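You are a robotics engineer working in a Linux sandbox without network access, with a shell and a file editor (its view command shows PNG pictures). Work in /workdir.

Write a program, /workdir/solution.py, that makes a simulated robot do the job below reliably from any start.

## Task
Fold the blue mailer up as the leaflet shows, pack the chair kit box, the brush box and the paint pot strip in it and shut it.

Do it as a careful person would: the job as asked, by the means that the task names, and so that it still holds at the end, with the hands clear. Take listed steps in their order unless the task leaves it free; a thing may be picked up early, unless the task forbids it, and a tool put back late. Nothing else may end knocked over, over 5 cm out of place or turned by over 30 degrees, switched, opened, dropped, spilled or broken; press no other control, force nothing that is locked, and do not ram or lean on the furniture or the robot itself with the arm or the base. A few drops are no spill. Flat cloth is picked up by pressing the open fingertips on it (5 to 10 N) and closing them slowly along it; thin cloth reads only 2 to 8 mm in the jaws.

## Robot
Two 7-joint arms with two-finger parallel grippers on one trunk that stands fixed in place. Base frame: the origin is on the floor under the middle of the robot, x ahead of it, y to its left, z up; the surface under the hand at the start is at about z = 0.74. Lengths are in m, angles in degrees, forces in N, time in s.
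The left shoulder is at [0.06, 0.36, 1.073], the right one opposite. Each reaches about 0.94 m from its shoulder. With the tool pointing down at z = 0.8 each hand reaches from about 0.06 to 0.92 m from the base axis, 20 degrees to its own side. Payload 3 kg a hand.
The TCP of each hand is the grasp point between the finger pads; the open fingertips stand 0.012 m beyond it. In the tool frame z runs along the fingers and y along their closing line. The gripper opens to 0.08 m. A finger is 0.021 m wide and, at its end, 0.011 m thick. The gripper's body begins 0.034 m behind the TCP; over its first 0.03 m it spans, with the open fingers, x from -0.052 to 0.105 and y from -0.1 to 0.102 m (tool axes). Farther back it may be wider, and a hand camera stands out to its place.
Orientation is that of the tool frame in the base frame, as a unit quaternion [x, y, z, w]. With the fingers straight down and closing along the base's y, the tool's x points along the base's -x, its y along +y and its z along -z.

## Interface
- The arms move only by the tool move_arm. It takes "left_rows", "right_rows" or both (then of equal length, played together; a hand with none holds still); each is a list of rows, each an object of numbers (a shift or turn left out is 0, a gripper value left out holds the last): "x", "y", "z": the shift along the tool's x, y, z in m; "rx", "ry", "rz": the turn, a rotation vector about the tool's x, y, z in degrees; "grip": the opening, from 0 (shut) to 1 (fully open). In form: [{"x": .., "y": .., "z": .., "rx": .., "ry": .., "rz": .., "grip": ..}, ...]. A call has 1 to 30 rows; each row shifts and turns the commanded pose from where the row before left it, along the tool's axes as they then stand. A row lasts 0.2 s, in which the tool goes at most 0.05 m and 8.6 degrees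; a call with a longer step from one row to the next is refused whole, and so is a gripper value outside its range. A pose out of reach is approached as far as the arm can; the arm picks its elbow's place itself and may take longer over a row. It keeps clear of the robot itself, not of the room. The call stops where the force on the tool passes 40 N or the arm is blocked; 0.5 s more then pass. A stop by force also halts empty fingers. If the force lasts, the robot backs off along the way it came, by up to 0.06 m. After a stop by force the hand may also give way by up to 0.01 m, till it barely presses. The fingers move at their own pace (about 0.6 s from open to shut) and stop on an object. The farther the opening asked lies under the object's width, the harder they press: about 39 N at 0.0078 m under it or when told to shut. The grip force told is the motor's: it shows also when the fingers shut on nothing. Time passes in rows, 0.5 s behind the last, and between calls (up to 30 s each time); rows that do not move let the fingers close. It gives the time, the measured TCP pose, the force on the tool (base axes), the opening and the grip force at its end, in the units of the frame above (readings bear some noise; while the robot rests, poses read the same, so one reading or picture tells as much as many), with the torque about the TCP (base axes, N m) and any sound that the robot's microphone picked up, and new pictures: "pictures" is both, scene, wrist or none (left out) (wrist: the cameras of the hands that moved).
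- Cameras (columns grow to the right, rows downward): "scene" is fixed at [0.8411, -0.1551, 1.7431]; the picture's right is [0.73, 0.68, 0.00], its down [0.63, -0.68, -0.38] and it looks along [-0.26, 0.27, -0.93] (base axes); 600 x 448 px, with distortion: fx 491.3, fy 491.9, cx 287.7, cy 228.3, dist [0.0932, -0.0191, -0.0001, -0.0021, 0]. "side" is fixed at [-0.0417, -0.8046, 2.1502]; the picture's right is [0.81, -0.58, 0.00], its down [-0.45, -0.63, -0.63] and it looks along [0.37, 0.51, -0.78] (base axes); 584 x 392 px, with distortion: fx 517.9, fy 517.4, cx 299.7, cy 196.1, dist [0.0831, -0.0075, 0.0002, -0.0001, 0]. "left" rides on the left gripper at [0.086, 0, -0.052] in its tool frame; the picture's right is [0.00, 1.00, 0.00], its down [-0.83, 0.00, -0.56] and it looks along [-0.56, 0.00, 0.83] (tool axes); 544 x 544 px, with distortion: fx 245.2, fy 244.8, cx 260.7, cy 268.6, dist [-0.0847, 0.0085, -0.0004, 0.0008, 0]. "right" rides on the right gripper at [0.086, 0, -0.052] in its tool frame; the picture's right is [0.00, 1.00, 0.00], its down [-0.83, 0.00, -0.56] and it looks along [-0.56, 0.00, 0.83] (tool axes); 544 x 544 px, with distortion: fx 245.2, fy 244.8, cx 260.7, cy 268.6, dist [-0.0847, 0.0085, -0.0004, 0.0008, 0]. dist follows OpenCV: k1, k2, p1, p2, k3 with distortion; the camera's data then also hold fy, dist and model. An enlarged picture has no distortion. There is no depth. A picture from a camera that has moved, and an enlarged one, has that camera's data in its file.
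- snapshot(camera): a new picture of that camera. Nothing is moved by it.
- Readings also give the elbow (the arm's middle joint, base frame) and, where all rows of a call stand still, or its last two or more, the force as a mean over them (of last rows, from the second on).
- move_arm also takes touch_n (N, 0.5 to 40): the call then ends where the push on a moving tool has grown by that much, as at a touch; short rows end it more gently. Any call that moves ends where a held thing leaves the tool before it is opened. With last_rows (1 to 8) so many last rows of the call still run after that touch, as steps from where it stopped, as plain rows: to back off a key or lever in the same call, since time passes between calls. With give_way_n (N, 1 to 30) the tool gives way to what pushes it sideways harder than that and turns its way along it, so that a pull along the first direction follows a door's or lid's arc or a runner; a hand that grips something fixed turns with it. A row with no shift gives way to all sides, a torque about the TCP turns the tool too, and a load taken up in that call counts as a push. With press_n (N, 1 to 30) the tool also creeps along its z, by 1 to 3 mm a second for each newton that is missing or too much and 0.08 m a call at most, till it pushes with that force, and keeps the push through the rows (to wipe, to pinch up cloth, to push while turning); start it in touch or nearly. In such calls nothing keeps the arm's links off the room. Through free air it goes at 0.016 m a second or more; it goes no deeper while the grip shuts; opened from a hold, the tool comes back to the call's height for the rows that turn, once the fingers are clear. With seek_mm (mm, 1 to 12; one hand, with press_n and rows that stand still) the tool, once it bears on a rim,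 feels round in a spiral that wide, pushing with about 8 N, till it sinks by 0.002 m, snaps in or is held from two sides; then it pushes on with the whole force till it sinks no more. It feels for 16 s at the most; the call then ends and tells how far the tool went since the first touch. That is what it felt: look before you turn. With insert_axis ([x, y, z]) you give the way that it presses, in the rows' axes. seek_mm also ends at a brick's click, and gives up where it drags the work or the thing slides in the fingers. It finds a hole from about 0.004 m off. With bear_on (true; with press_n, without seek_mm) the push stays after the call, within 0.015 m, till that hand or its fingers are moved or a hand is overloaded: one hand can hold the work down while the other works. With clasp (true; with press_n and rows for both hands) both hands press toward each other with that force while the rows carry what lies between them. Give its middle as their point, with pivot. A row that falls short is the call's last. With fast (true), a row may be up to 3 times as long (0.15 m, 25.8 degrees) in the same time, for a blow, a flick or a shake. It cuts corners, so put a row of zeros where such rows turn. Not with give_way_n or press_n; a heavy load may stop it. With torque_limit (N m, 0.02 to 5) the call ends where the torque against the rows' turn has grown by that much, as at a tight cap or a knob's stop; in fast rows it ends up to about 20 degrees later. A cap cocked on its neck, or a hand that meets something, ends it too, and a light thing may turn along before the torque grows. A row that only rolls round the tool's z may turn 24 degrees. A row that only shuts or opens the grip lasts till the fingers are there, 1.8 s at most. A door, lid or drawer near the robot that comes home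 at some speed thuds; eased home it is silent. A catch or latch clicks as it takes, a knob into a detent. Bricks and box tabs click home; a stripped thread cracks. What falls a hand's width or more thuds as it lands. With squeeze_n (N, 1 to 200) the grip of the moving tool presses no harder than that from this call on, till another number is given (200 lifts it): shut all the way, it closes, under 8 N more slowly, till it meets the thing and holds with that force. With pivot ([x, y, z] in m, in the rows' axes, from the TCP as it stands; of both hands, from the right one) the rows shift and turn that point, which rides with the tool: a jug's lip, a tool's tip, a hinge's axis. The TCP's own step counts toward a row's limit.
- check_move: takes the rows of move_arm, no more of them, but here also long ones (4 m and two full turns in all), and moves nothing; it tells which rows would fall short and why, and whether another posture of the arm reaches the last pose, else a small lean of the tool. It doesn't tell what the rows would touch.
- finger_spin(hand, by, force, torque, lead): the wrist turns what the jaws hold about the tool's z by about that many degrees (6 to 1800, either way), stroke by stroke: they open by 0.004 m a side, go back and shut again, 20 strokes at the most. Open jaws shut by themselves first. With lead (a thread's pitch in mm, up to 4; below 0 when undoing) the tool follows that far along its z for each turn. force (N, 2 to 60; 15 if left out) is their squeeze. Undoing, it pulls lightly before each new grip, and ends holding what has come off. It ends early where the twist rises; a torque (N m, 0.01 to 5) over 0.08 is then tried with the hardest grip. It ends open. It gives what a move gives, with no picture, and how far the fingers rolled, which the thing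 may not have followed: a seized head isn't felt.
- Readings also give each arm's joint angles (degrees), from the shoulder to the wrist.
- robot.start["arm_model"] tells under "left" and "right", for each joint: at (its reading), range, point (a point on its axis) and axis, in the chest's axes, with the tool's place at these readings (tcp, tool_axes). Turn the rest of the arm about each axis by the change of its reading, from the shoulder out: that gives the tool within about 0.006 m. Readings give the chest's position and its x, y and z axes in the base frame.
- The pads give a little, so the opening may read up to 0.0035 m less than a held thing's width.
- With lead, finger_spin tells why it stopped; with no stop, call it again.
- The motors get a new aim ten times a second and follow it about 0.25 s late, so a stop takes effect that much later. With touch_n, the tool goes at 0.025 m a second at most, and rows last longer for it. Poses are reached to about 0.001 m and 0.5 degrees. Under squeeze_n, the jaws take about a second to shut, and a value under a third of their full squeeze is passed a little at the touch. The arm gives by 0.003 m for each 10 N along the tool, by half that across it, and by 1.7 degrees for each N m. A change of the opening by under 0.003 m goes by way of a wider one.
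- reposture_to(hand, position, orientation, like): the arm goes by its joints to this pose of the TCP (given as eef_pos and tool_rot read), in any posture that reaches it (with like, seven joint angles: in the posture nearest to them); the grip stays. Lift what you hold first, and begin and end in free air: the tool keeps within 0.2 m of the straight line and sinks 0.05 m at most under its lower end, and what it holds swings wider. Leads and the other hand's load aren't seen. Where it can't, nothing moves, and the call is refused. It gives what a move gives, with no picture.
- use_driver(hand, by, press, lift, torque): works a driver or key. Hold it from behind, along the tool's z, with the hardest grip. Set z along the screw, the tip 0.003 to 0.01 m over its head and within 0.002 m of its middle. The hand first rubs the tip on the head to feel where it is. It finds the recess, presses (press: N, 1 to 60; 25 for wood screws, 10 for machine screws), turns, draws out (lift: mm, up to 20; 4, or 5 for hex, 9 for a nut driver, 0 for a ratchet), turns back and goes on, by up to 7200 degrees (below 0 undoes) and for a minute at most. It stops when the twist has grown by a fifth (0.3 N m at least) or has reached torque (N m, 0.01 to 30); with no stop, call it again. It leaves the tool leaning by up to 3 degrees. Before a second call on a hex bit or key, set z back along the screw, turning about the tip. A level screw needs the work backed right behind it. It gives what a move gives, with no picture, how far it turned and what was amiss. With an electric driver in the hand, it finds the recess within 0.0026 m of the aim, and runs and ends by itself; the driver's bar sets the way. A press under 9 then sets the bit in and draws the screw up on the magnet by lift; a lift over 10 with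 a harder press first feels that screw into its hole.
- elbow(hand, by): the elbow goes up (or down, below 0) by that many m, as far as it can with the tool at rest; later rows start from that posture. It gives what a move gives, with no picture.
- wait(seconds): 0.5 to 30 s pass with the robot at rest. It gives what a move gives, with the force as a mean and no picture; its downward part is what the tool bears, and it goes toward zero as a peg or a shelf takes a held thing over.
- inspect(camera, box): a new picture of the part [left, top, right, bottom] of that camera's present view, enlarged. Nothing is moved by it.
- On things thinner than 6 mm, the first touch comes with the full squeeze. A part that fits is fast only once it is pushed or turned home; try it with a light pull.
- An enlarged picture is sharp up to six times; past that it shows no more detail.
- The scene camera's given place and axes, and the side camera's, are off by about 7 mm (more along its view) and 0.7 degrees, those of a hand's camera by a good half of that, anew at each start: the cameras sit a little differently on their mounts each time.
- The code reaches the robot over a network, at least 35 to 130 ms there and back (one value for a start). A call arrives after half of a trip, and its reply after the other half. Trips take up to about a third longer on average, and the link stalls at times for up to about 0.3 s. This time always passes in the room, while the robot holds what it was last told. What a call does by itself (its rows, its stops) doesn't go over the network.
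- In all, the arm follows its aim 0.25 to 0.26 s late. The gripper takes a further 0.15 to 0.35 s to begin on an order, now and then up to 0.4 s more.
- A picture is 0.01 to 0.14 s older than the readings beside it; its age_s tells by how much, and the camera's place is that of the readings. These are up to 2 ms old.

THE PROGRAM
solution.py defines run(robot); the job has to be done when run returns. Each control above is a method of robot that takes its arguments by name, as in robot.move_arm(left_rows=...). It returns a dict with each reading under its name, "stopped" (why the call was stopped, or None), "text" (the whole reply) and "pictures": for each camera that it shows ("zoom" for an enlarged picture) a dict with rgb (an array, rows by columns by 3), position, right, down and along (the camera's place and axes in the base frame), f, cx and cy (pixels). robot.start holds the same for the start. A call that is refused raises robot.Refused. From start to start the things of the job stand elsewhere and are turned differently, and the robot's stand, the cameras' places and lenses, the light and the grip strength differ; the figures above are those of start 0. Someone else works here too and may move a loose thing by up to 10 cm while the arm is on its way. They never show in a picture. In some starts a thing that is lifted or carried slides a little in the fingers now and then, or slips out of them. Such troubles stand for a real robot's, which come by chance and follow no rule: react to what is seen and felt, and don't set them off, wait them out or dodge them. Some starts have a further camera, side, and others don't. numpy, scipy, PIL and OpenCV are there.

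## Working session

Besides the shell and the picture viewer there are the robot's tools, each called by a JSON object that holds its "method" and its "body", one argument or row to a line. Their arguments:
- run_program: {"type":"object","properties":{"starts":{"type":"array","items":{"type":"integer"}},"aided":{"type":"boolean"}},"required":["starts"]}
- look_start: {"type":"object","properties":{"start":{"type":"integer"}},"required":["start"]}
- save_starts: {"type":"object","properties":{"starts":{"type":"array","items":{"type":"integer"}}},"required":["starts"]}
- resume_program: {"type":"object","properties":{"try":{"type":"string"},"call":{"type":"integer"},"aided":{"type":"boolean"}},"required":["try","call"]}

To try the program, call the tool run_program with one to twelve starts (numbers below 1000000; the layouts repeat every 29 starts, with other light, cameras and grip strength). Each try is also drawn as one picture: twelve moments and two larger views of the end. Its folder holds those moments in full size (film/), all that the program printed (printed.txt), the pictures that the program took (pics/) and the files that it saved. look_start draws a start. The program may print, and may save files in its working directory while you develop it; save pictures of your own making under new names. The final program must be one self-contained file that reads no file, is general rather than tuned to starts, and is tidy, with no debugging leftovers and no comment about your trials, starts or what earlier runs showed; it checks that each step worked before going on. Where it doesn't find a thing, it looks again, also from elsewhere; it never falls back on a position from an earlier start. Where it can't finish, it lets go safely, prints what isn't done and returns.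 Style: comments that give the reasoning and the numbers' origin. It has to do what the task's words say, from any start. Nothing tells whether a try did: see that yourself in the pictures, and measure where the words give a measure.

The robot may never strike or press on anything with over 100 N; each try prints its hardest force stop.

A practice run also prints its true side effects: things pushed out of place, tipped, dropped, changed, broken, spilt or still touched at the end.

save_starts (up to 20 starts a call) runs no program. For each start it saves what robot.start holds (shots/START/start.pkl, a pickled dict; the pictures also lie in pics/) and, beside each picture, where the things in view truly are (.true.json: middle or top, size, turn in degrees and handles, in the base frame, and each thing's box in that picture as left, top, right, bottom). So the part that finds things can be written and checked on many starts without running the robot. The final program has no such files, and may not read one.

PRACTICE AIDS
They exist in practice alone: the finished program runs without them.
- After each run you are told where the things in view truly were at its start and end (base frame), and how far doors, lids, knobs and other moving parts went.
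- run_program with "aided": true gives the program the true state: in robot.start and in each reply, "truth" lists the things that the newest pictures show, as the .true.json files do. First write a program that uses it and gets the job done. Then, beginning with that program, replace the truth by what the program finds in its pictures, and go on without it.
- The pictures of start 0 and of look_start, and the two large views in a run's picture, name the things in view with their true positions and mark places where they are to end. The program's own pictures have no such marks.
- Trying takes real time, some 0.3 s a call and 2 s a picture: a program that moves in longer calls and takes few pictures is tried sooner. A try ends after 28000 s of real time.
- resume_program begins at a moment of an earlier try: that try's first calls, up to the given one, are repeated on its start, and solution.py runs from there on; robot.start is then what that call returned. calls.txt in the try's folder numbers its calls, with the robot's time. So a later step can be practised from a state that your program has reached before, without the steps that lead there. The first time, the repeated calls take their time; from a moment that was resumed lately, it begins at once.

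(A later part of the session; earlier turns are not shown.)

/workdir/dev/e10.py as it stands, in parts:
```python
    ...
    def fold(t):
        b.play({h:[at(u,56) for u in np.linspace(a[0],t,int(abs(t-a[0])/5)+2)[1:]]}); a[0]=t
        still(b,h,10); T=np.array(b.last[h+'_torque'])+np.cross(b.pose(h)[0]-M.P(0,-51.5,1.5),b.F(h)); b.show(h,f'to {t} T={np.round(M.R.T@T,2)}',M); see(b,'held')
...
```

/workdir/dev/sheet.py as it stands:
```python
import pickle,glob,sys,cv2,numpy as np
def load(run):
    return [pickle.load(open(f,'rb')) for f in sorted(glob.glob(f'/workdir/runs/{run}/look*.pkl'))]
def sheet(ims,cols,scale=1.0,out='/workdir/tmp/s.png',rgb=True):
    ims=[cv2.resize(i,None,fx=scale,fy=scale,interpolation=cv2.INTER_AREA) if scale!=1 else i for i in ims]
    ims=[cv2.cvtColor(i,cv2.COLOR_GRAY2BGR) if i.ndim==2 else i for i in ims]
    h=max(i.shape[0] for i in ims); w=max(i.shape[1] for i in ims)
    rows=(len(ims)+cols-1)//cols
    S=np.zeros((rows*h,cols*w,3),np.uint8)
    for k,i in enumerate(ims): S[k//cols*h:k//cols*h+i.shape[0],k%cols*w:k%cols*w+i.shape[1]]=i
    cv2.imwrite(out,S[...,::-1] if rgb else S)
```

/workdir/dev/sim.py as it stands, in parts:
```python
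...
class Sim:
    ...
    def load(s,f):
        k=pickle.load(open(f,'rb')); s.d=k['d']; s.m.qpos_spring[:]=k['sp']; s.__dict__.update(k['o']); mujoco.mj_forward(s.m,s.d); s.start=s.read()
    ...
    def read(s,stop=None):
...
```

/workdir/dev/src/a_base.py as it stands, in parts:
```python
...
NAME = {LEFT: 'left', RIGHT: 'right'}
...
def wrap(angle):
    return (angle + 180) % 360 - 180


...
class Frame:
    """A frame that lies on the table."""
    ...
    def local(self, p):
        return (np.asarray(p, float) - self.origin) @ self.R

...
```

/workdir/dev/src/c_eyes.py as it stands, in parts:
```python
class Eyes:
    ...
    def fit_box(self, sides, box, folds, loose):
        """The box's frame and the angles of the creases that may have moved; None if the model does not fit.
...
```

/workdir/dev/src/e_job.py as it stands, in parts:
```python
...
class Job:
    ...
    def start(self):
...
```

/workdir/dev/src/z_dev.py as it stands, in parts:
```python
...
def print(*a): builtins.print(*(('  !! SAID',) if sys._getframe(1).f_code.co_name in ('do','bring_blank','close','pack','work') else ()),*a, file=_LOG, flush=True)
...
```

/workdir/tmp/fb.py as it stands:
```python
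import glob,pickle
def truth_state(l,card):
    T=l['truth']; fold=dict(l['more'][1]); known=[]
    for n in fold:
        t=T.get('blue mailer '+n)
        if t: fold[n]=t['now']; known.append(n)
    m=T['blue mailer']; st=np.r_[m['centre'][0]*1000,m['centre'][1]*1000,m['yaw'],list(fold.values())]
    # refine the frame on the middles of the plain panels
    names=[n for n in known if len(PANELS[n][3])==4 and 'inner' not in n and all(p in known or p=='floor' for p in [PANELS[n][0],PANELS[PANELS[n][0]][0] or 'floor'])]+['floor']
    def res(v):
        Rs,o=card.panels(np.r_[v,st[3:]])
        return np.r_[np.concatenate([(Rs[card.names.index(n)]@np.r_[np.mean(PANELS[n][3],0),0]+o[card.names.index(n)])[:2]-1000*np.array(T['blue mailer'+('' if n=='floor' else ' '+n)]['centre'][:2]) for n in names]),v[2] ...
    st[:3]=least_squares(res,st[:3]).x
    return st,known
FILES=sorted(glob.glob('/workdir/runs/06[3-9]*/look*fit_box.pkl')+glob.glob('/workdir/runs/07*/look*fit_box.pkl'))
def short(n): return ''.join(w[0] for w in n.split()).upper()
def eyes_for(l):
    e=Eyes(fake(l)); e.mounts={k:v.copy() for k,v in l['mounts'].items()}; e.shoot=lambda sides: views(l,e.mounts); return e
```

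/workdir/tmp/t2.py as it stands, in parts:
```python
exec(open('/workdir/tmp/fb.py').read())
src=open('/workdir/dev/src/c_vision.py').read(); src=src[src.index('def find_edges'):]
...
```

```bash
cd /workdir; mkdir -p dev/v; cp -r dev/src dev/v/075; dev/sm 075
```

```text
== 075_start35
  !! stopped in row 3 (right hand): the held thing left the tool; the commanded pose is now the measured one
  !! stopped in row 3 (right hand): the held thing left the tool; the commanded pose is now the measured one
  !! heard: click
  !! heard: click
  !! FIT 0s 510 226 -90.1 err [-0.2 -4.2 -0.1] FW=83(90) BW=81(83) L=-63(-63) TF=47
  !! FIT 0s 507 226 -89.9 err [ 0.1 -3.8  0.1] FW=83(90) BW=81(83) L=-66(-66) TF=48
  !! stopped in row 18 (left hand): the force on the tool changed by as much as was asked; the commanded pose now lies on the row's line, as far along as the tool got
  !! SAID The mailer is folded, packed and shut.
END LFE=89 LIW=91 LLW=94 LOW=90 LWT=89 L=94 RFE=89 RIW=85 RLW=92 ROW=90 RWT=94 | 504 232 -89.0
== 075_start37
  !! stopped in row 3 (right hand): the held thing left the tool; the commanded pose is now the measured one
  !! stopped in row 3 (right hand): the held thing left the tool; the commanded pose is now the measured one
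  !! heard: click
  !! stopped in row 3 (left hand): the held thing left the tool; the commanded pose is now the measured one
  !! heard: click
  !! FIT 0s 534 102 -90.2 err [ 1.  -3.6 -0.2] FW=83(90) BW=83(83) L=-63(-62) TF=44
  !! FIT 0s 537 104 -90.4 err [ 4.9 -4.2 -0.4] FW=89(88) BW=86(83) L=-71(-65) TF=45
  !! FIT 0s 537 104 -90.3 err [ 5.  -4.2 -0.3] FW=88(88) BW=86(83) L=-71(-65) TF=45
  !! stopped in row 18 (left hand): the force on the tool changed by as much as was asked; the commanded pose now lies on the row's line, as far along as the tool got
  !! SAID The mailer is folded, packed and shut.
END LFE=89 LIW=92 LLW=94 LOW=90 LWT=88 L=93 RFE=89 RIW=86 RLW=93 ROW=90 RWT=93 | 528 110 -90.0
== 075_start40
  !! stopped in row 3 (right hand): the held thing left the tool; the commanded pose is now the measured one
  !! heard: click
  !! stopped in row 3 (left hand): the held thing left the tool; the commanded pose is now the measured one
  !! heard: click
  !! FIT 0s 560 161 -91.1 err [ 0.9 -4.6 -0.1] FW=83(90) BW=81(83) L=-63(-62) TF=46
  !! FIT 0s 560 162 -91.3 err [ 0.3 -4.6 -0.3] FW=83(89) BW=80(83) L=-65(-65) TF=47
  !! FIT 0s 561 162 -91.3 err [ 0.6 -4.8 -0.3] FW=83(89) BW=80(83) L=-65(-66) TF=47
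  !! stopped in row 1 (left hand): the held thing left the tool; the commanded pose is now the measured one
  !! stopped in row 18 (left hand): the force on the tool changed by as much as was asked; the commanded pose now lies on the row's line, as far along as the tool got
  !! SAID The mailer is folded, packed and shut.
END LFE=89 LIW=94 LLW=94 LOW=90 LWT=85 L=96 RFE=89 RIW=86 RLW=93 ROW=90 RWT=93 | 558 168 -90.0
== 075_start53
  !! stopped in row 3 (right hand): the held thing left the tool; the commanded pose is now the measured one
  !! stopped in row 3 (right hand): the held thing left the tool; the commanded pose is now the measured one
  !! heard: click
  !! stopped in row 3 (left hand): the held thing left the tool; the commanded pose is now the measured one
  !! heard: click
  !! SAID The mailer is folded, packed and shut.
END LFE=89 LIW=93 LLW=94 LOW=90 LWT=86 L=97 RFE=89 RIW=91 RLW=92 ROW=90 RWT=88 | 499 133 -89.0
== 075_start54
  !! stopped in row 3 (right hand): the held thing left the tool; the commanded pose is now the measured one
  !! heard: click
  !! heard: click
  !! FIT 1s 528 120 -89.9 err [-0.5  3.6  0.1] FW=90(90) BW=80(83) L=-65 TF=48 RLW=92
  !! stopped in row 18 (left hand): the force on the tool changed by as much as was asked; the commanded pose now lies on the row's line, as far along as the tool got
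  !! SAID The mailer is folded, packed and shut.
END LFE=89 LIW=93 LLW=94 LOW=90 LWT=86 L=93 RFE=89 RIW=85 RLW=93 ROW=90 RWT=94 | 517 120 -90.0
== 075_start56
  !! stopped in row 26 (right hand): the force on the tool passed its limit at 40 N
  !! SAID Sliding the blank: stopped in row 26 (right hand): the force on the tool passed its limit at 40 N.
  !! stopped in row 3 (right hand): the force on the tool passed its limit at 40 N
  !! SAID Sliding the blank: stopped in row 3 (right hand): the force on the tool passed its limit at 40 N.
  !! left hand out of reach, : row 6 (row 6: joint 7 at its end (1 is at the shoulder); short by 0.004 m and 4.0 degrees)
  !! SAID Trying to crease the lid: a pose was out of reach.
  !! left hand out of reach, : row 2 (row 2: joint 7 at its end (1 is at the shoulder); short by 0.013 m and 0.0 degrees)
  !! left hand out of reach, : row 5 (row 5: joint 7 at its end (1 is at the shoulder); short by 0.003 m and 3.0 degrees)
  !! SAID Trying to crease the lid: a pose was out of reach.
  !! left hand out of reach, : row 1 (row 1: joint 7 at its end (1 is at the shoulder); short by 0.006 m and 0.0 degrees)
  !! left hand out of reach, : row 4 (row 4: joint 7 at its end (1 is at the shoulder); short by 0.003 m and 3.0 degrees)
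  !! SAID Trying to crease the lid: a pose was out of reach.
  !! left hand out of reach, : row 2 (row 2: joint 7 at its end (1 is at the shoulder); short by 0.015 m and 0.0 degrees)
  !! SAID Stopped, as three tries to crease the lid have failed.  Not done: setting them upright; the right ears and side wall; the left ears and side wall; the lid's wings; packing the three things; shutting the lid.
END LFE=-7 RFE=-7 | 625 133 -90.0
```

View /workdir/runs/075_start53/film.png

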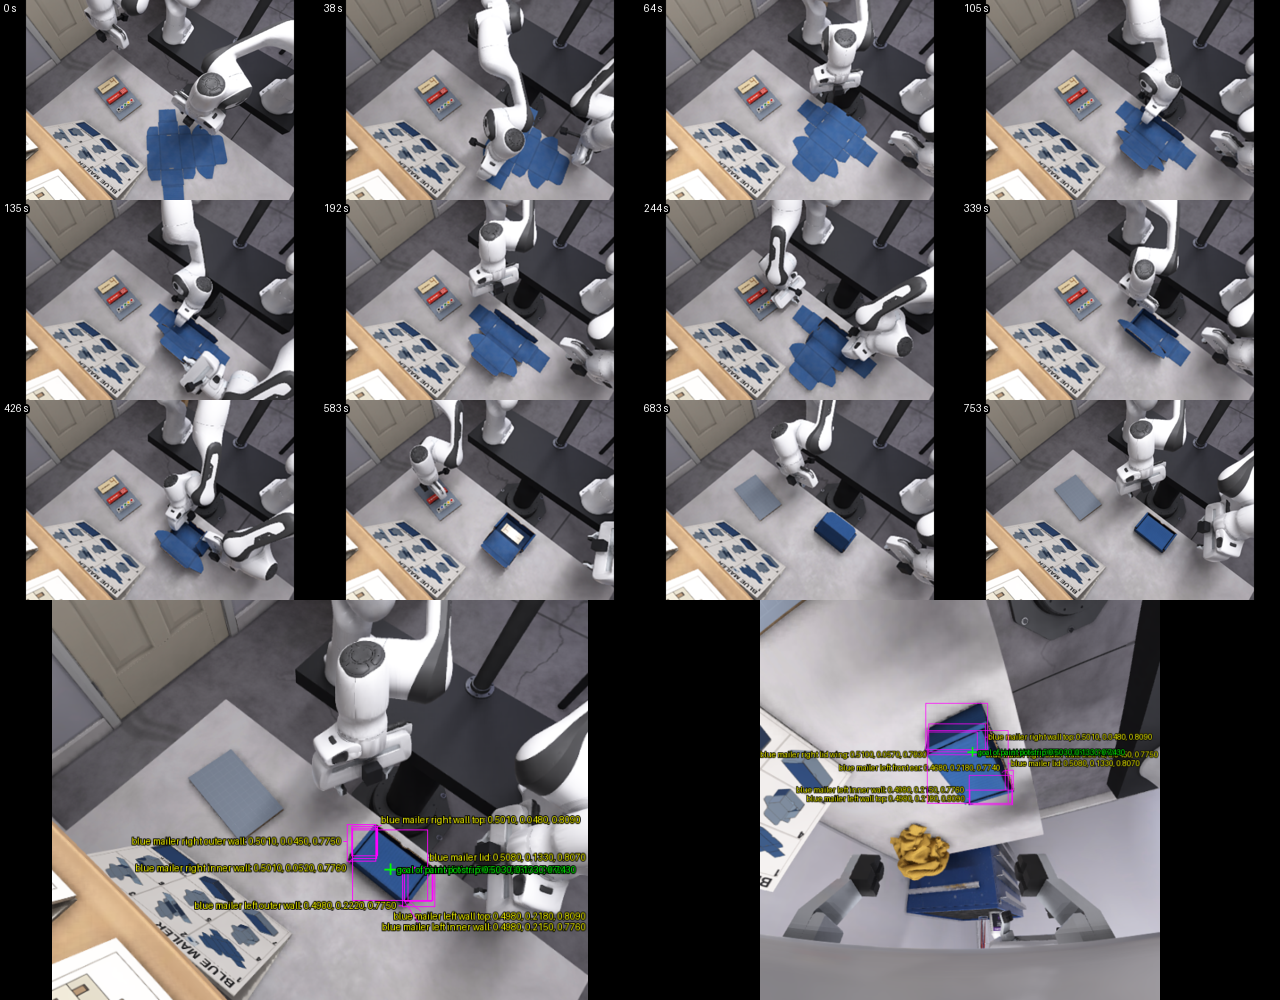

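```bash
cd /workdir; for s in 53 40 54; do echo == $s; grep -A40 -m1 " pin_side" runs/075_start$s/log.txt | grep -v "^LOOK" | sed -E 's/ q\[[^]]*\]//g' | cut -c1-170; done; grep -h THING runs/075_start{53,37}/log.txt | cut -c1-130
```

```text
== 53
#343 pin_side R[97.5,-34.2,105.1] F[-1,-1,0] g0.1
#344 pin_side R[97.1,-33.3,85.6] F[0,0,0] g0.1
#345 pin_side R[96.9,-32.6,79.5] F[1,-1,4] g0.1
#346 pin_side R[96.6,-32.5,79.0] F[6,-2,24] g0.1
#347 shut L[-141.6,140.3,70.7] F[0,0,0] g0.0
#348 shut L[-63.1,141.0,71.2] F[-1,1,-1] g0.0
#349 shut L[-61.3,51.2,147.0] F[0,1,0] g0.0
#350 shut L[-62.1,33.7,177.5] F[0,1,1] g61.9
#351 shut L[-62.2,-8.7,97.0] F[-1,-2,2] g62.3
#352 shut L[-62.1,-8.3,96.9] F[-1,-3,7] g62.9
#353 shut L[-61.4,-8.0,95.4] F[-1,-3,7] g62.3
#354 shut L[-61.7,-7.9,95.0] F[1,-4,9] g62.3
#355 shut L[-61.7,-7.0,95.2] F[-1,-3,12] g62.6
#356 shut L[-240.0,-19.7,229.7] F[1,1,-1] g80.0
#357 lift_off R[240.2,-20.2,228.8] F[0,0,0] g0.1
#358 look L[-140.4,-21.3,294.1] F[-1,0,1] g80.0 R[139.5,-20.7,295.3] F[0,1,0] g79.9
FIT 2s 500 132 -89.7 err [-1.1 -1.4  0.3] FW=85 BW=87 L=17(19) TF=58(62)
#361 pin_side R[98.0,-33.3,105.0] F[0,0,0] g0.0
#362 pin_side R[97.0,-34.3,85.2] F[0,0,0] g0.0
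#363 pin_side R[97.2,-33.8,81.4] F[1,0,7] g0.0
#364 pin_side R[95.9,-32.7,81.0] F[2,1,20] g0.0
#365 shut L[-115.6,71.2,151.3] F[-1,-1,1] g0.0
#366 shut L[-61.5,70.7,151.7] F[-1,0,0] g0.0
#367 shut L[-61.3,51.1,145.6] F[1,1,0] g0.0
#368 shut L[-61.8,29.7,178.0] F[0,1,0] g61.9
#369 shut L[-62.1,-13.0,97.9] F[1,-3,3] g62.6
#370 shut L[-62.1,-12.3,96.8] F[0,-3,6] g62.3
#371 shut L[-62.0,-11.9,95.5] F[2,-3,6] g62.3
#372 shut L[-62.1,-11.0,94.5] F[0,0,4] g61.9
#373 shut L[-62.2,-11.0,93.7] F[0,-2,4] g61.9
#374 shut L[-239.6,-19.7,229.3] F[-1,0,1] g79.9
#375 lift_off R[240.4,-20.3,228.2] F[0,-1,0] g0.0
#376 look L[-139.7,-21.2,295.4] F[0,0,0] g79.9 R[140.1,-21.2,294.5] F[0,0,0] g79.6
FIT 2s 500 131 -89.3 err [-0.2 -1.6 -0.3] FW=85 BW=84 L=75(76) TF=98(95)
#379 press_lid L[-2.4,-16.2,128.8] F[0,-1,0] g0.1
#380 press_lid L[-1.8,-29.6,81.7] F[1,1,1] g0.1
#381 press_lid L[-2.5,-23.9,114.8] F[0,1,0] g0.1
#382 press_lid L[-1.2,-30.5,81.8] F[0,0,-1] g0.1
#383 press_lid L[-2.2,-30.6,183.9] F[0,1,0] g0.1
== 40
#351 pin_side R[96.5,-33.3,106.3] F[1,0,0] g0.0
#352 pin_side R[95.4,-33.9,86.5] F[1,0,0] g0.0
#353 pin_side R[94.7,-34.0,81.9] F[-1,1,6] g0.0
#354 pin_side R[93.1,-33.0,80.6] F[0,-2,22] g0.0
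#355 shut L[-141.8,141.1,70.5] F[0,0,0] g0.0
#356 shut L[-62.0,141.4,71.0] F[0,-1,0] g0.0
#357 shut L[-61.8,51.4,146.3] F[0,0,0] g0.0
#358 shut L[-62.0,33.4,177.8] F[1,0,0] g62.0
#359 shut L[-61.8,-8.6,95.6] F[0,-2,1] g68.5
#360 shut L[-61.8,-8.0,96.4] F[-1,-1,5] g63.4
#361 shut L[-61.7,-7.7,95.5] F[0,-4,8] g62.9
#362 shut L[-61.7,-8.6,95.8] F[1,-1,3] g62.8
  !! stopped in row 1 (left hand): the held thing left the tool; the commanded pose is now the measured one
#363 shut L[-61.6,-6.8,95.0] F[0,-4,8] g62.8
#364 shut L[-240.2,-18.9,230.2] F[0,0,-1] g79.8
#365 lift_off R[239.8,-20.3,227.1] F[-1,0,0] g0.0
#366 look L[-139.2,-20.2,295.1] F[0,0,-1] g79.8 R[140.5,-22.6,294.4] F[0,0,0] g79.9
FIT 2s 559 168 -90.1 err [ 0.4  1.  -0.1] FW=85 BW=85 L=67(68) TF=102(99)
#369 press_lid L[-1.6,-17.4,127.9] F[1,1,0] g0.0
#370 press_lid L[-2.2,-29.1,81.8] F[1,-1,2] g0.0
#371 press_lid L[-2.4,-23.0,115.0] F[1,0,0] g0.0
#372 press_lid L[-1.7,-29.1,82.0] F[0,0,1] g0.0
  !! stopped in row 18 (left hand): the force on the tool changed by as much as was asked; the commanded pose now lies on the row's line, as far along as the tool got
#373 press_lid L[-1.9,-31.1,183.5] F[0,0,0] g0.0
#374 look L[-140.4,-21.8,294.8] F[0,0,0] g79.8 R[140.7,-21.2,294.6] F[0,0,0] g79.9
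#375 look L[-140.5,-21.7,294.7] F[0,0,0] g79.8
FIT 2s 558 171 -90.1 err [ 0.2  2.7 -0.1] FW=85 BW=85 L=94(96) TF=88
  !! SAID The mailer is folded, packed and shut.
END LFE=89 LIW=94 LLW=94 LOW=90 LWT=85 L=96 RFE=89 RIW=86 RLW=93 ROW=90 RWT=93 | 558 168 -90.0
== 54
#306 pin_side R[98.4,-34.7,107.6] F[1,0,0] g0.0
#307 pin_side R[94.8,-34.3,85.0] F[1,0,0] g0.0
#308 pin_side R[94.5,-33.6,81.3] F[1,1,5] g0.0
#309 pin_side R[93.7,-32.6,80.7] F[2,0,23] g0.0
#310 shut L[-141.6,139.7,69.7] F[0,0,0] g0.0
#311 shut L[-61.2,140.6,70.2] F[0,0,0] g0.0
#312 shut L[-61.7,50.8,146.5] F[0,2,0] g0.0
#313 shut L[-62.0,33.5,176.8] F[-1,1,0] g62.3
#314 shut L[-62.2,-8.2,96.6] F[-1,-2,2] g62.8
#315 shut L[-62.4,-7.4,96.4] F[-1,-2,5] g57.1
#316 shut L[-62.0,-7.6,95.6] F[0,-2,6] g62.1
#317 shut L[-62.1,-7.1,94.9] F[0,-2,7] g62.1
#318 shut L[-62.0,-7.3,94.2] F[-1,-3,8] g62.4
#319 shut L[-240.3,-19.6,230.6] F[0,0,0] g80.0
#320 lift_off R[239.8,-19.0,228.0] F[1,0,0] g0.0
#321 look L[-140.6,-21.1,295.8] F[0,0,1] g80.0 R[140.1,-22.1,294.6] F[0,1,0] g79.4
FIT 2s 519 118 -89.8 err [-0.9 -1.1  0.2] FW=85 BW=89 L=63(64) TF=107(103)
#324 press_lid L[-2.1,-15.4,128.0] F[0,1,0] g0.1
#325 press_lid L[-3.0,-30.6,82.0] F[0,-1,1] g0.1
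#326 press_lid L[-2.2,-23.2,114.3] F[0,-1,0] g0.1
#327 press_lid L[-1.5,-30.2,82.1] F[1,1,1] g0.1
  !! stopped in row 18 (left hand): the force on the tool changed by as much as was asked; the commanded pose now lies on the row's line, as far along as the tool got
#328 press_lid L[-3.2,-30.0,182.5] F[0,1,0] g0.1
#329 look L[-139.6,-21.4,295.9] F[0,1,0] g80.1 R[140.7,-21.6,294.1] F[0,0,0] g79.4
FIT 1s 516 119 -89.7 err [-1.1 -1.2  0.3] FW=85 BW=89 L=84(93) TF=96
  !! SAID The mailer is folded, packed and shut.
END LFE=89 LIW=93 LLW=94 LOW=90 LWT=86 L=93 RFE=89 RIW=85 RLW=93 ROW=90 RWT=94 | 517 120 -90.0
THING survey brush box 0.61 err [-1.3  1.8] 0 z0 inbox [ 611. -319.   20.] -9 tilt 0
THING search chair kit box 0.62 err [-2.1  0.7] 0 z-6 inbox [531.   94.6  20. ] 81 tilt 0
THING close_in chair kit box 0.87 err [-0.2  1. ] 0 z0 inbox [531.   94.6  20. ] 81 tilt 0
THING close_in brush box 0.86 err [-1.  -0.2] 0 z0 inbox [447.  107.5  20. ] 81 tilt 0
THING close_in paint pot strip 0.20 inbox [373.  119.4  20. ] 81 tilt 0 NONE
THING close_in chair kit box 0.89 err [-0.2  1. ] 0 z0 inbox [531.   94.6  20. ] 81 tilt 0
THING close_in brush box 0.65 err [1.  0.2] 0 z0 inbox [447.  107.5  20. ] 81 tilt 0
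THING close_in paint pot strip 0.20 inbox [373.  119.4  20. ] 81 tilt 0 NONE
THING put_in chair kit box 0.44 err [-1.  -0.9] 0 z-0 inbox [230.2 -25.8 104. ] -180 tilt 1
THING is_packed chair kit box 0.87 err [ 0.2 -0.2] -1 z0 inbox [ 0.2  2.8 11. ] -180 tilt 0
THING search brush box 0.65 err [-5.  -0.7] 1 z-6 inbox [447.  107.5  20. ] 81 tilt 0
THING close_in brush box 0.77 err [-0.2  1. ] 0 z0 inbox [447.  107.5  20. ] 81 tilt 0
THING close_in paint pot strip 0.81 err [-0. -0.] 0 z0 inbox [373.  119.4  20. ] 81 tilt 0
THING close_in brush box 0.79 err [-0.2  1. ] 0 z0 inbox [447.  107.5  20. ] 81 tilt 0
THING close_in paint pot strip 0.63 err [ 0.2 -1. ] 0 z0 inbox [373.  119.4  20. ] 81 tilt 0
THING put_in brush box 0.29 err [-0.1 -1.3] -1 z-0 inbox [230.2 -24.8 104. ] -180 tilt 0
THING is_packed brush box 0.74 err [ 1.2 -0.2] -1 z0 inbox [ 0.2  1.8 27. ] -180 tilt 0
THING search paint pot strip 0.71 err [1.6 3.2] 1 z-6 inbox [373.  119.4  20. ] 81 tilt 0
THING close_in paint pot strip 0.80 err [ 0.2 -1. ] 0 z0 inbox [373.  119.4  20. ] 81 tilt 0
THING close_in paint pot strip 0.77 err [ 0.2 -1. ] 0 z0 inbox [373.  119.4  20. ] 81 tilt 0
THING put_in paint pot strip 0.31 err [ 1.1 -1.9] -2 z-0 inbox [231.2 -24.8 104. ] 179 tilt 0
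THING is_packed paint pot strip 0.76 err [-0.8 -1.2] -1 z0 inbox [ 1.2  0.8 43. ] -180 tilt 0
THING survey brush box 0.64 err [-1.9  2.3] -1 z0 inbox [ 514. -212.   20.] 142 tilt 0
THING search chair kit box 0.87 err [-1.3 -4.8] 0 z-6 inbox [252.5  34.3  20. ] -128 tilt 0
THING close_in chair kit box 0.89 err [ 0.6 -0.8] 0 z0 inbox [252.5  34.3  20. ] -128 tilt 0
THING close_in brush box 0.83 err [0.8 0.6] 0 z0 inbox [318.8 -17.4  20. ] -128 tilt 0
THING close_in paint pot strip 0.58 err [-0. -0.] -5 z0 inbox [378.1 -64.   20. ] -128 tilt 0
THING close_in chair kit box 0.91 err [-0.8 -0.6] 0 z0 inbox [252.5  34.3  20. ] -128 tilt 0
THING close_in brush box 0.60 err [-0. -0.] 0 z0 inbox [318.8 -17.4  20. ] -128 tilt 0
THING close_in paint pot strip 0.44 err [-0.8 -2.1] -5 z0 inbox [378.1 -64.   20. ] -128 tilt 0
THING put_in chair kit box 0.56 err [-0.3  1.2] 0 z-0 inbox [232.8 -24.8 107. ] 0 tilt 0
THING is_packed chair kit box 0.89 err [-0.3 -0.1] -1 z0 inbox [ 0.7  2.9 11. ] 0 tilt 0
THING search brush box 0.64 err [-3.1 -2.5] -1 z-6 inbox [318.8 -17.4  20. ] -128 tilt 0
THING close_in brush box 0.78 err [-0. -0.] 0 z0 inbox [318.8 -17.4  20. ] -128 tilt 0
THING close_in paint pot strip 0.77 err [-0. -0.] 0 z0 inbox [378.1 -64.   20. ] -128 tilt 0
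THING close_in brush box 0.79 err [-0. -0.] 0 z0 inbox [318.8 -17.4  20. ] -128 tilt 0
THING close_in paint pot strip 0.54 err [ 0.6 -0.8] 0 z0 inbox [378.1 -64.   20. ] -128 tilt 0
THING put_in brush box 0.31 err [ 0.1 -4.4] -5 z0 inbox [228.8 -23.9 103. ] -1 tilt 0
THING is_packed brush box 0.79 err [ 1.7 -0.1] 0 z0 inbox [-0.3  1.9 27. ] 0 tilt 0
THING search paint pot strip 0.77 err [-0.8 -0.6] 0 z-6 inbox [378.1 -64.   20. ] -128 tilt 0
THING close_in paint pot strip 0.81 err [-0. -0.] 0 z0 inbox [378.1 -64.   20. ] -128 tilt 0
THING close_in paint pot strip 0.81 err [-0. -0.] -1 z0 inbox [378.1 -64.   20. ] -128 tilt 0
THING put_in paint pot strip 0.22 err [0.3 0.8] -1 z-0 inbox [228.8 -24.9 104. ] 0 tilt 0
THING is_packed paint pot strip 0.66 err [0.3 0.1] 1 z0 inbox [ 0.7  0.9 43. ] 0 tilt 0
```

```bash
cd /workdir; grep -v "^LOOK" runs/075_start56/log.txt | awk '/crease_lid|swing|take_tuck/{n++} n<7' | cut -c1-210 | grep -E "carry|SURVEY|FIT|!!|swing|take_tuck|raise_walls|make_room" | sed -E 's/ g[0-9.]+//g' | tail -62
```

```text
SURVEY edge 545 at 777 198 72 board 775 -219 61
#17 carry L[117.3,90.4,14.8] F[0,-2,5] q[10,48,-9,96,10,36,21] R[-181.6,-15.1,15.2] F[0,1,4] q[16,71,25,56,-28,58,-75]
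#31 carry L[150.7,91.1,13.2] F[5,-1,0] q[16,35,-10,124,16,22,56] R[-224.0,107.0,12.2] F[-4,1,1] q[8,56,22,86,-27,44,-21]
  !! stopped in row 26 (right hand): the force on the tool passed its limit at 40 N (the readings are from after the stop); the commanded pose is now the measured one
  !! SAID Sliding the blank: stopped in row 26 (right hand): the force on the tool passed its limit at 40 N (the readings are from after the stop); the commanded pose is now the measured one.
  !! stopped in row 3 (right hand): the force on the tool passed its limit at 40 N (the readings are from after the stop); the commanded pose is now the measured one
  !! SAID Sliding the blank: stopped in row 3 (right hand): the force on the tool passed its limit at 40 N (the readings are from after the stop); the commanded pose is now the measured one.
#61 carry L[176.1,-6.2,12.8] F[2,-1,-1] q[12,29,-4,135,7,15,-8] R[-147.5,183.8,14.2] F[-1,1,0] q[14,62,16,72,-19,50,-45]
#74 carry L[-46.2,-139.9,15.0] F[-2,1,4] q[9,53,-7,87,8,41,24] R[-52.4,232.7,12.3] F[2,3,4] q[8,55,23,87,-28,43,-72]
#87 carry L[80.5,-109.7,13.5] F[0,0,0] q[22,32,-12,130,19,19,79] R[72.2,206.6,14.9] F[2,0,6] q[11,58,24,82,-29,46,-41]
#88 carry L[96.6,-106.5,12.1] F[0,-1,1] q[24,32,-12,132,21,18,84] R[60.8,209.6,14.9] F[-1,0,2] q[10,60,25,78,-29,48,-46]
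#102 carry L[-143.3,-83.6,12.7] F[0,0,0] q[22,32,-10,132,17,18,-3] R[120.9,89.6,13.1] F[0,0,0] q[23,58,8,78,-9,46,-57]
#108 raise_walls L[-240.5,-19.9,230.2] F[0,0,0] q[17,13,-26,120,36,59,-32]
#116 raise_walls R[62.4,-113.5,8.0] F[-1,1,0] q[62,45,-18,109,-90,20,48]
#117 raise_walls R[61.8,-95.0,7.4] F[0,0,-1] q[60,46,-18,107,-88,19,45]
#118 raise_walls R[61.8,-84.1,49.7] F[-1,0,-2] q[51,40,-10,110,-70,18,21]
#119 raise_walls R[61.8,-84.2,49.7] F[1,0,1] q[51,40,-11,110,-70,18,22]
#120 raise_walls L[-52.6,9.0,64.9] F[1,1,-1] q[18,40,-10,102,43,60,40]
#121 raise_walls R[60.8,-83.8,51.0] F[-1,1,1] q[60,32,-11,122,-78,21,36]
#128 raise_walls R[61.9,-5.7,150.7] F[4,-1,4] q[47,24,-4,118,-54,24,3]
#129 raise_walls R[62.1,-28.8,140.6] F[2,0,2] q[50,24,-5,121,-58,24,9]
#131 raise_walls R[62.9,-61.8,61.0] F[0,1,3] q[30,40,12,106,-30,30,-25]
#132 raise_walls R[62.6,-61.4,59.0] F[1,-1,5] q[30,40,12,105,-30,30,-25]
#133 raise_walls R[62.2,-61.8,59.0] F[1,1,2] q[30,40,12,106,-30,30,-25]
FIT 1s 622 134 -91.4 err [ 0.8 -0.6 -0.4] FW=79(79) BW=49(49) L=1(0) TF=-2
#138 take_tuck L[-162.6,161.6,251.9] F[1,0,0] q[-12,56,-1,67,83,102,98]
#139 take_tuck L[-62.5,191.9,163.0] F[0,1,0] q[-5,71,3,54,84,93,98]
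#140 take_tuck L[-62.6,191.7,163.0] F[1,0,-1] q[-5,70,3,54,84,93,98]
#141 swing L[-60.2,199.7,153.4] F[-3,2,0] q[-2,75,-2,47,89,95,119]
  !! left hand out of reach, approached as far as the arm can: row 6 (row 6: joint 7 at its end (1 is at the shoulder); short by 0.004 m and 4.0 degrees)
  !! SAID Trying to crease the lid: a pose was out of reach.
  !! left hand out of reach, approached as far as the arm can: row 2 (row 2: joint 7 at its end (1 is at the shoulder); short by 0.013 m and 0.0 degrees)
FIT 3s 624 134 -91.0 err [ 0.5 -0.8 -0. ] FW=44 BW=48 L=1(-1) TF=-6(-4)
FIT 1s 626 135 -90.1 err [ 1.  -0.9 -0.1] FW=88 BW=47 L=1(-1) TF=-6(-4)
#177 take_tuck L[-164.1,158.5,246.7] F[-1,1,-1] q[-12,58,0,64,80,103,99]
#178 take_tuck L[-58.9,194.9,158.6] F[-1,1,0] q[-4,71,2,53,86,92,103]
```

```bash
cd /workdir; grep -E "^#(2[7-9]|3[0-9]|4[0-9]) |LOOK (7|8|9|10|11|12) " runs/075_start56/log.txt | cut -c1-200 | sed -E 's/ g[0-9.]+//g'; grep -h -m2 " swing" runs/075_start*/log.txt | cut -c1-120; python3 -c "
import pickle;s=pickle.load(open('/workdir/shots/0/start.pkl','rb'));a=s['arm_model']['left'];print(type(a), a.keys() if isinstance(a,dict) else '', str(a)[:900])"; for s in 35 37 40 53 54; do grep -B12 -m1 pin_side runs/075_start$s/log.txt | grep FIT | tail -1; grep -E " shut L" runs/075_start$s/log.txt | sed -n '5,9p' | sed -E 's/.*F(\[[^]]*\]).*/\1/' | tr '\n' ' '; grep -A22 -m1 pin_side runs/075_start$s/log.txt | grep FIT; done
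```

```text
#28 both L[155.4,-76.3,26.1] F[0,0,-1] q[1,52,-2,85,2,43,12] R[-94.3,240.8,25.0] F[0,0,0] q[26,41,15,110,-19,31,40]
#29 both L[154.4,-75.3,18.4] F[0,-1,0] q[1,53,-2,85,2,42,12] R[-94.7,241.9,15.8] F[0,1,0] q[26,42,15,109,-20,31,40]
#30 both L[143.7,-64.9,14.2] F[-1,1,-1] q[2,52,-2,87,2,40,13] R[-84.9,230.2,13.6] F[0,0,-1] q[27,44,15,106,-19,33,40]
#31 carry L[150.7,91.1,13.2] F[5,-1,0] q[16,35,-10,124,16,22,56] R[-224.0,107.0,12.2] F[-4,1,1] q[8,56,22,86,-27,44,-21]
#32 withdraw L[151.2,90.1,13.4] F[2,0,0] q[16,35,-10,124,16,22,56]
#33 withdraw L[149.9,90.9,197.2] F[0,0,0] q[22,11,-18,126,5,43,64]
#34 withdraw R[-223.0,106.8,11.9] F[1,-1,0] q[8,56,22,86,-27,44,-21]
#35 withdraw R[-224.1,105.6,199.8] F[-1,0,0] q[4,38,28,88,-20,59,-25]
#36 bring_blank L[121.1,107.1,267.9] F[0,0,0] q[16,0,-10,130,12,42,-53] R[-78.8,155.6,267.2] F[0,0,0] q[12,28,31,97,-16,49,-2]
LOOK 7 look_round:  | 698 198 148.0
#39 bring_blank R[25.5,147.2,266.7] F[0,0,0] q[22,26,20,98,-8,48,-6]
#40 turn_wrists L[154.0,-75.4,142.6] F[0,-1,1] q[9,16,-7,128,4,36,-32] R[-95.4,241.7,142.1] F[0,0,1] q[13,34,16,100,-12,47,-24]
#41 both L[154.8,-75.8,52.4] F[-1,0,1] q[8,28,-5,127,6,25,-34] R[-95.0,237.3,50.1] F[1,0,0] q[15,44,14,98,-15,39,-22]
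LOOK 8 blank_still_at:  | 698 198 148.0
#44 both L[154.4,-75.9,27.5] F[0,0,0] q[7,32,-5,126,6,22,-34] R[-95.8,241.3,26.1] F[0,0,1] q[15,47,13,97,-16,38,-22]
#45 both L[154.6,-75.9,16.9] F[0,0,0] q[7,34,-4,125,6,21,-34] R[-95.8,241.5,17.3] F[0,0,0] q[15,48,13,97,-16,37,-22]
#46 both L[155.0,-75.5,12.2] F[0,-1,0] q[7,34,-4,125,6,21,-34] R[-95.2,242.9,12.1] F[0,-1,0] q[15,48,12,97,-16,36,-22]
#47 withdraw L[155.0,-75.6,12.1] F[0,0,0] q[7,34,-4,125,6,21,-34]
#48 withdraw L[154.2,-74.8,202.6] F[1,0,-1] q[9,10,-7,127,2,44,-31]
#49 withdraw R[-95.2,243.1,12.2] F[1,0,0] q[15,48,12,97,-16,36,-22]
LOOK 9 look_round:  | 698 198 148.0
LOOK 10 blank_still_at:  | 698 198 148.0
LOOK 11 look_round:  | 682 198 166.0
LOOK 12 blank_still_at:  | 682 198 166.0
#58 swing L[-61.0,205.1,143.3] F[0,7,8] g2.2 q[-18,61,0,74,78,102,112]
#59 swing L[-61.3,144.7,177.3] F[0,4,9] g2.2 q[-18,47,-2,93,76,103,89]
#58 swing L[-62.0,204.9,143.7] F[-2,9,9] g1.9 q[-10,49,3,95,82,93,104]
#59 swing L[-61.8,144.8,174.9] F[-4,4,7] g1.9 q[-11,38,3,110,82,93,83]
#85 swing L[-61.4,205.5,143.4] F[-3,10,9] g2.1 q[-10,66,-1,64,83,100,117]
#86 swing L[-61.4,144.7,175.8] F[-2,4,7] g2.1 q[-10,51,-3,87,82,100,93]
#73 swing L[-61.2,206.6,141.0] F[-1,6,5] g2.0 q[-15,56,17,87,78,82,108]
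#74 swing L[-61.5,145.8,175.4] F[-3,4,8] g2.0 q[-18,43,19,104,80,81,87]
#55 swing L[-61.5,206.4,141.1] F[1,5,4] g2.3 q[3,60,-9,77,94,97,112]
#56 swing L[-62.0,146.6,178.1] F[-1,4,9] g2.3 q[4,46,-9,96,92,97,90]
#141 swing L[-60.2,199.7,153.4] F[-3,2,0] g2.4 q[-2,75,-2,47,89,95,119]
#180 swing L[-60.2,204.2,151.1] F[1,1,0] g2.4 q[-2,76,-2,46,90,93,118]
<class 'dict'> dict_keys(['at', 'range', 'point', 'axis', 'slides', 'tcp', 'tool_axes']) {'at': [5.96, -1.73, 2.44, 124.35, 0.09, 57.38, 8.35], 'range': [[-164.0, 164.0], [-99.0, 99.0], [-164.0, 164.0], [6.0, 174.0], [-164.0, 164.0], [-33.0, 179.0], [-209.0, 119.0]], 'point': [[0.06, 0.36, 0.0], [0.06, 0.36, 0.0], [0.0505, 0.361, 0.3159], [0.1321, 0.3489, 0.3183], [0.4961, 0.2954, 0.1808], [0.4961, 0.2954, 0.1808], [0.5831, 0.2826, 0.0738]], 'axis': [[0.0, 0.0, -1.0], [0.1038, 0.9946, 0.0], [0.0301, -0.0031, -0.9995], [0.1461, 0.9893, 0.0013], [-0.8333, 0.1224, 0.5391], [0.1453, 0.9894, 0.0], [0.0, 0.0, 1.0]], 'slides': [False, False, False, False, False, False, False], 'tcp': [0.5831, 0.2826, -0.0262], 'tool_axes': [[-1.0, 0.0001, 0.0], [0.0001, 1.0, 0.0], [0.0, 0.0, -1.0]]}
FIT 0s 507 230 -89.6 err [-0.1  0.3  0.4] FW=83 BW=83 L=-67 TF=48
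[2,-3,4] [0,-3,6] [1,-4,5] [1,-4,8] [-1,-3,7] FIT 2s 506 229 -89.4 err [-0.8 -1.6 -0.4] FW=85 BW=88 L=69(70) TF=105(102)
FIT 0s 531 108 -90.4 err [-0.7 -0.2 -0.4] FW=83 BW=83 L=-66 TF=44
[1,-3,1] [0,-2,1] [-1,-2,6] [0,-1,5] [-1,-2,6] FIT 2s 531 108 -90.1 err [-1.   0.1 -0.1] FW=85 BW=89 L=65(66) TF=103(101)
FIT 0s 561 169 -91.2 err [ 1.1  1.5 -0.2] FW=83 BW=83 L=-67 TF=46
[0,-2,1] [-1,-1,5] [0,-4,8] [1,-1,3] [0,-4,8] FIT 2s 559 168 -90.1 err [ 0.4  1.  -0.1] FW=85 BW=85 L=67(68) TF=102(99)
FIT 0s 502 128 -90.4 err [ 0.2 -1.6  0.6] FW=83 BW=83 L=-67 TF=46
[-1,-2,2] [-1,-3,7] [-1,-3,7] [1,-4,9] [-1,-3,12] FIT 2s 500 132 -89.7 err [-1.1 -1.4  0.3] FW=85 BW=87 L=17(19) TF=58(62)
FIT 0s 521 118 -90.3 err [-0.  -0.3 -0.3] FW=83 BW=82 L=-67 TF=48
[-1,-2,2] [-1,-2,5] [0,-2,6] [0,-2,7] [-1,-3,8] FIT 2s 519 118 -89.8 err [-0.9 -1.1  0.2] FW=85 BW=89 L=63(64) TF=107(103)
```

```bash
cd /workdir; python3 - <<'E'
s=open('/workdir/tmp/fb.py').read()
s=s.replace("fold=dict(l['more'][1]);","fold=l['more'][1]; fold=dict(fold[0] if isinstance(fold,list) else fold);")
s=s.replace("e.shoot=lambda","e.white=l.get('white'); e.shoot=lambda")
open('/workdir/tmp/fb.py','w').write(s)
E
python3 dev/vt.py <<'E'
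exec(open('/workdir/tmp/fb.py').read())
from collections import defaultdict
D=defaultdict(list)
for f in sorted(glob.glob('/workdir/runs/075_*/look*fit_box.pkl')):
    if '56' in f: continue
    l=pickle.load(open(f,'rb')); e=eyes_for(l)
    if 'blue mailer' not in l['truth']: continue
    st,known=truth_state(l,e.card); box,folds,loose=l['more']
    r=e.fit_box(list(l['pics']),Frame(*box),folds,loose); T=Frame(*st[:3])
    def err(b): return np.r_[T.local((b[0],b[1],0))[:2],wrap(b[2]-T.yaw)]
    D[(''.join(NAME[s][0] for s in l['pics']),' '.join(map(short,loose)),round(folds[0]['right outer wall']/45),round(folds[0]['left outer wall']/45))].append(np.r_[err(box),err((r[0].x,r[0].y,r[0].yaw))])
for k,v in D.items(): v=np.array(v); print(f'{str(k):48s}',len(v),'prior',v.mean(0)[:3],v.std(0)[:3],'fit',v.mean(0)[3:],v.std(0)[3:])
E
```

```text
('l', 'FW BW', 0, 0)                             5 prior [-0.7 -0.5  0. ] [1.1 1.2 0.3] fit [-0.4 -0.1  0. ] [0.4 0.8 0.1]
('l', 'BW L TF', 0, 0)                           5 prior [-0.1 -0.  -0. ] [0.3 0.8 0.1] fit [-0.4 -0.2 -0.1] [0.4 0.7 0.2]
('lr', 'FW BW', 0, 0)                            5 prior [ 0.2 -2.2 -0.9] [0.7 0.7 0.1] fit [ 0.1 -0.1  0. ] [0.5 0.4 0.1]
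('r', 'BW RBE RFE', 0, 0)                        5 prior [ 1.3 -0.9 -0.1] [0.5 0.3 0.1] fit [ 0.  -0.3  0. ] [0.2 0.5 0. ]
('r', 'ROW RWT RIW', 1, 0)                       5 prior [ 0.3 -0.7  0. ] [0.3 0.5 0.2] fit [-0.9 -0.6  0.1] [0.4 0.3 0.1]
('lr', 'BW L TF', 1, 0)                          5 prior [-0.7  1.  -0. ] [0.6 0.6 0.2] fit [-0.2 -0.3 -0.1] [0.4 0.6 0.1]
('r', 'BW L TF', 1, 0)                           5 prior [ 0.3 10.2  0. ] [1.4 2.7 0.2] fit [-0.7  0.1 -0.1] [0.6 0.5 0.1]
('lr', 'BW L ROW RWT RIW', 2, 0)                 5 prior [ 0.2 -6.7  0.1] [1.4 2.1 0.3] fit [-0.3 -0.5  0. ] [0.4 0.9 0.2]
('l', 'BW LBE LFE', 2, 0)                        5 prior [-0.4 -0.4 -0.3] [0.9 0.7 0.1] fit [-0.5 -0.1 -0.1] [0.5 0.7 0.1]
('l', 'LOW LWT LIW', 2, 1)                       5 prior [-0.8 -1.4 -0.2] [0.7 0.9 0.2] fit [ 0.3 -0.1  0.1] [0.4 0.9 0.1]
('lr', 'BW L LOW LWT LIW', 2, 2)                 5 prior [-0.2 -1.1  0.1] [0.5 0.9 0.3] fit [ 0.  -0.5 -0. ] [0.6 0.7 0.2]
('l', 'L LLW', 2, 2)                             5 prior [-0.5 -1.1  0.1] [0.8 0.2 0.1] fit [ 2.3  0.2 -0.2] [0.5 1.1 0.1]
('lr', '', 2, 2)                                 15 prior [ 0.   3.6 -0. ] [1.1 1.8 0.4] fit [-0.2  0.  -0.1] [1.  0.6 0.2]
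('r', 'L RLW', 2, 2)                             5 prior [ 0.3 -1.4 -0.1] [1.1 0.5 0.2] fit [-2.1 -0.2  0.2] [0.8 0.4 0.2]
('l', '', 2, 2)                                  15 prior [0.1 0.9 0. ] [1.1 1.  0.3] fit [ 3.5  0.7 -0.3] [0.8 2.1 0.5]
('lr', 'L TF', 2, 2)                             11 prior [ 1.4  1.2 -0.3] [1.4 1.  0.4] fit [ 0.9 -0.4 -0.1] [1.4 0.4 0.1]
```

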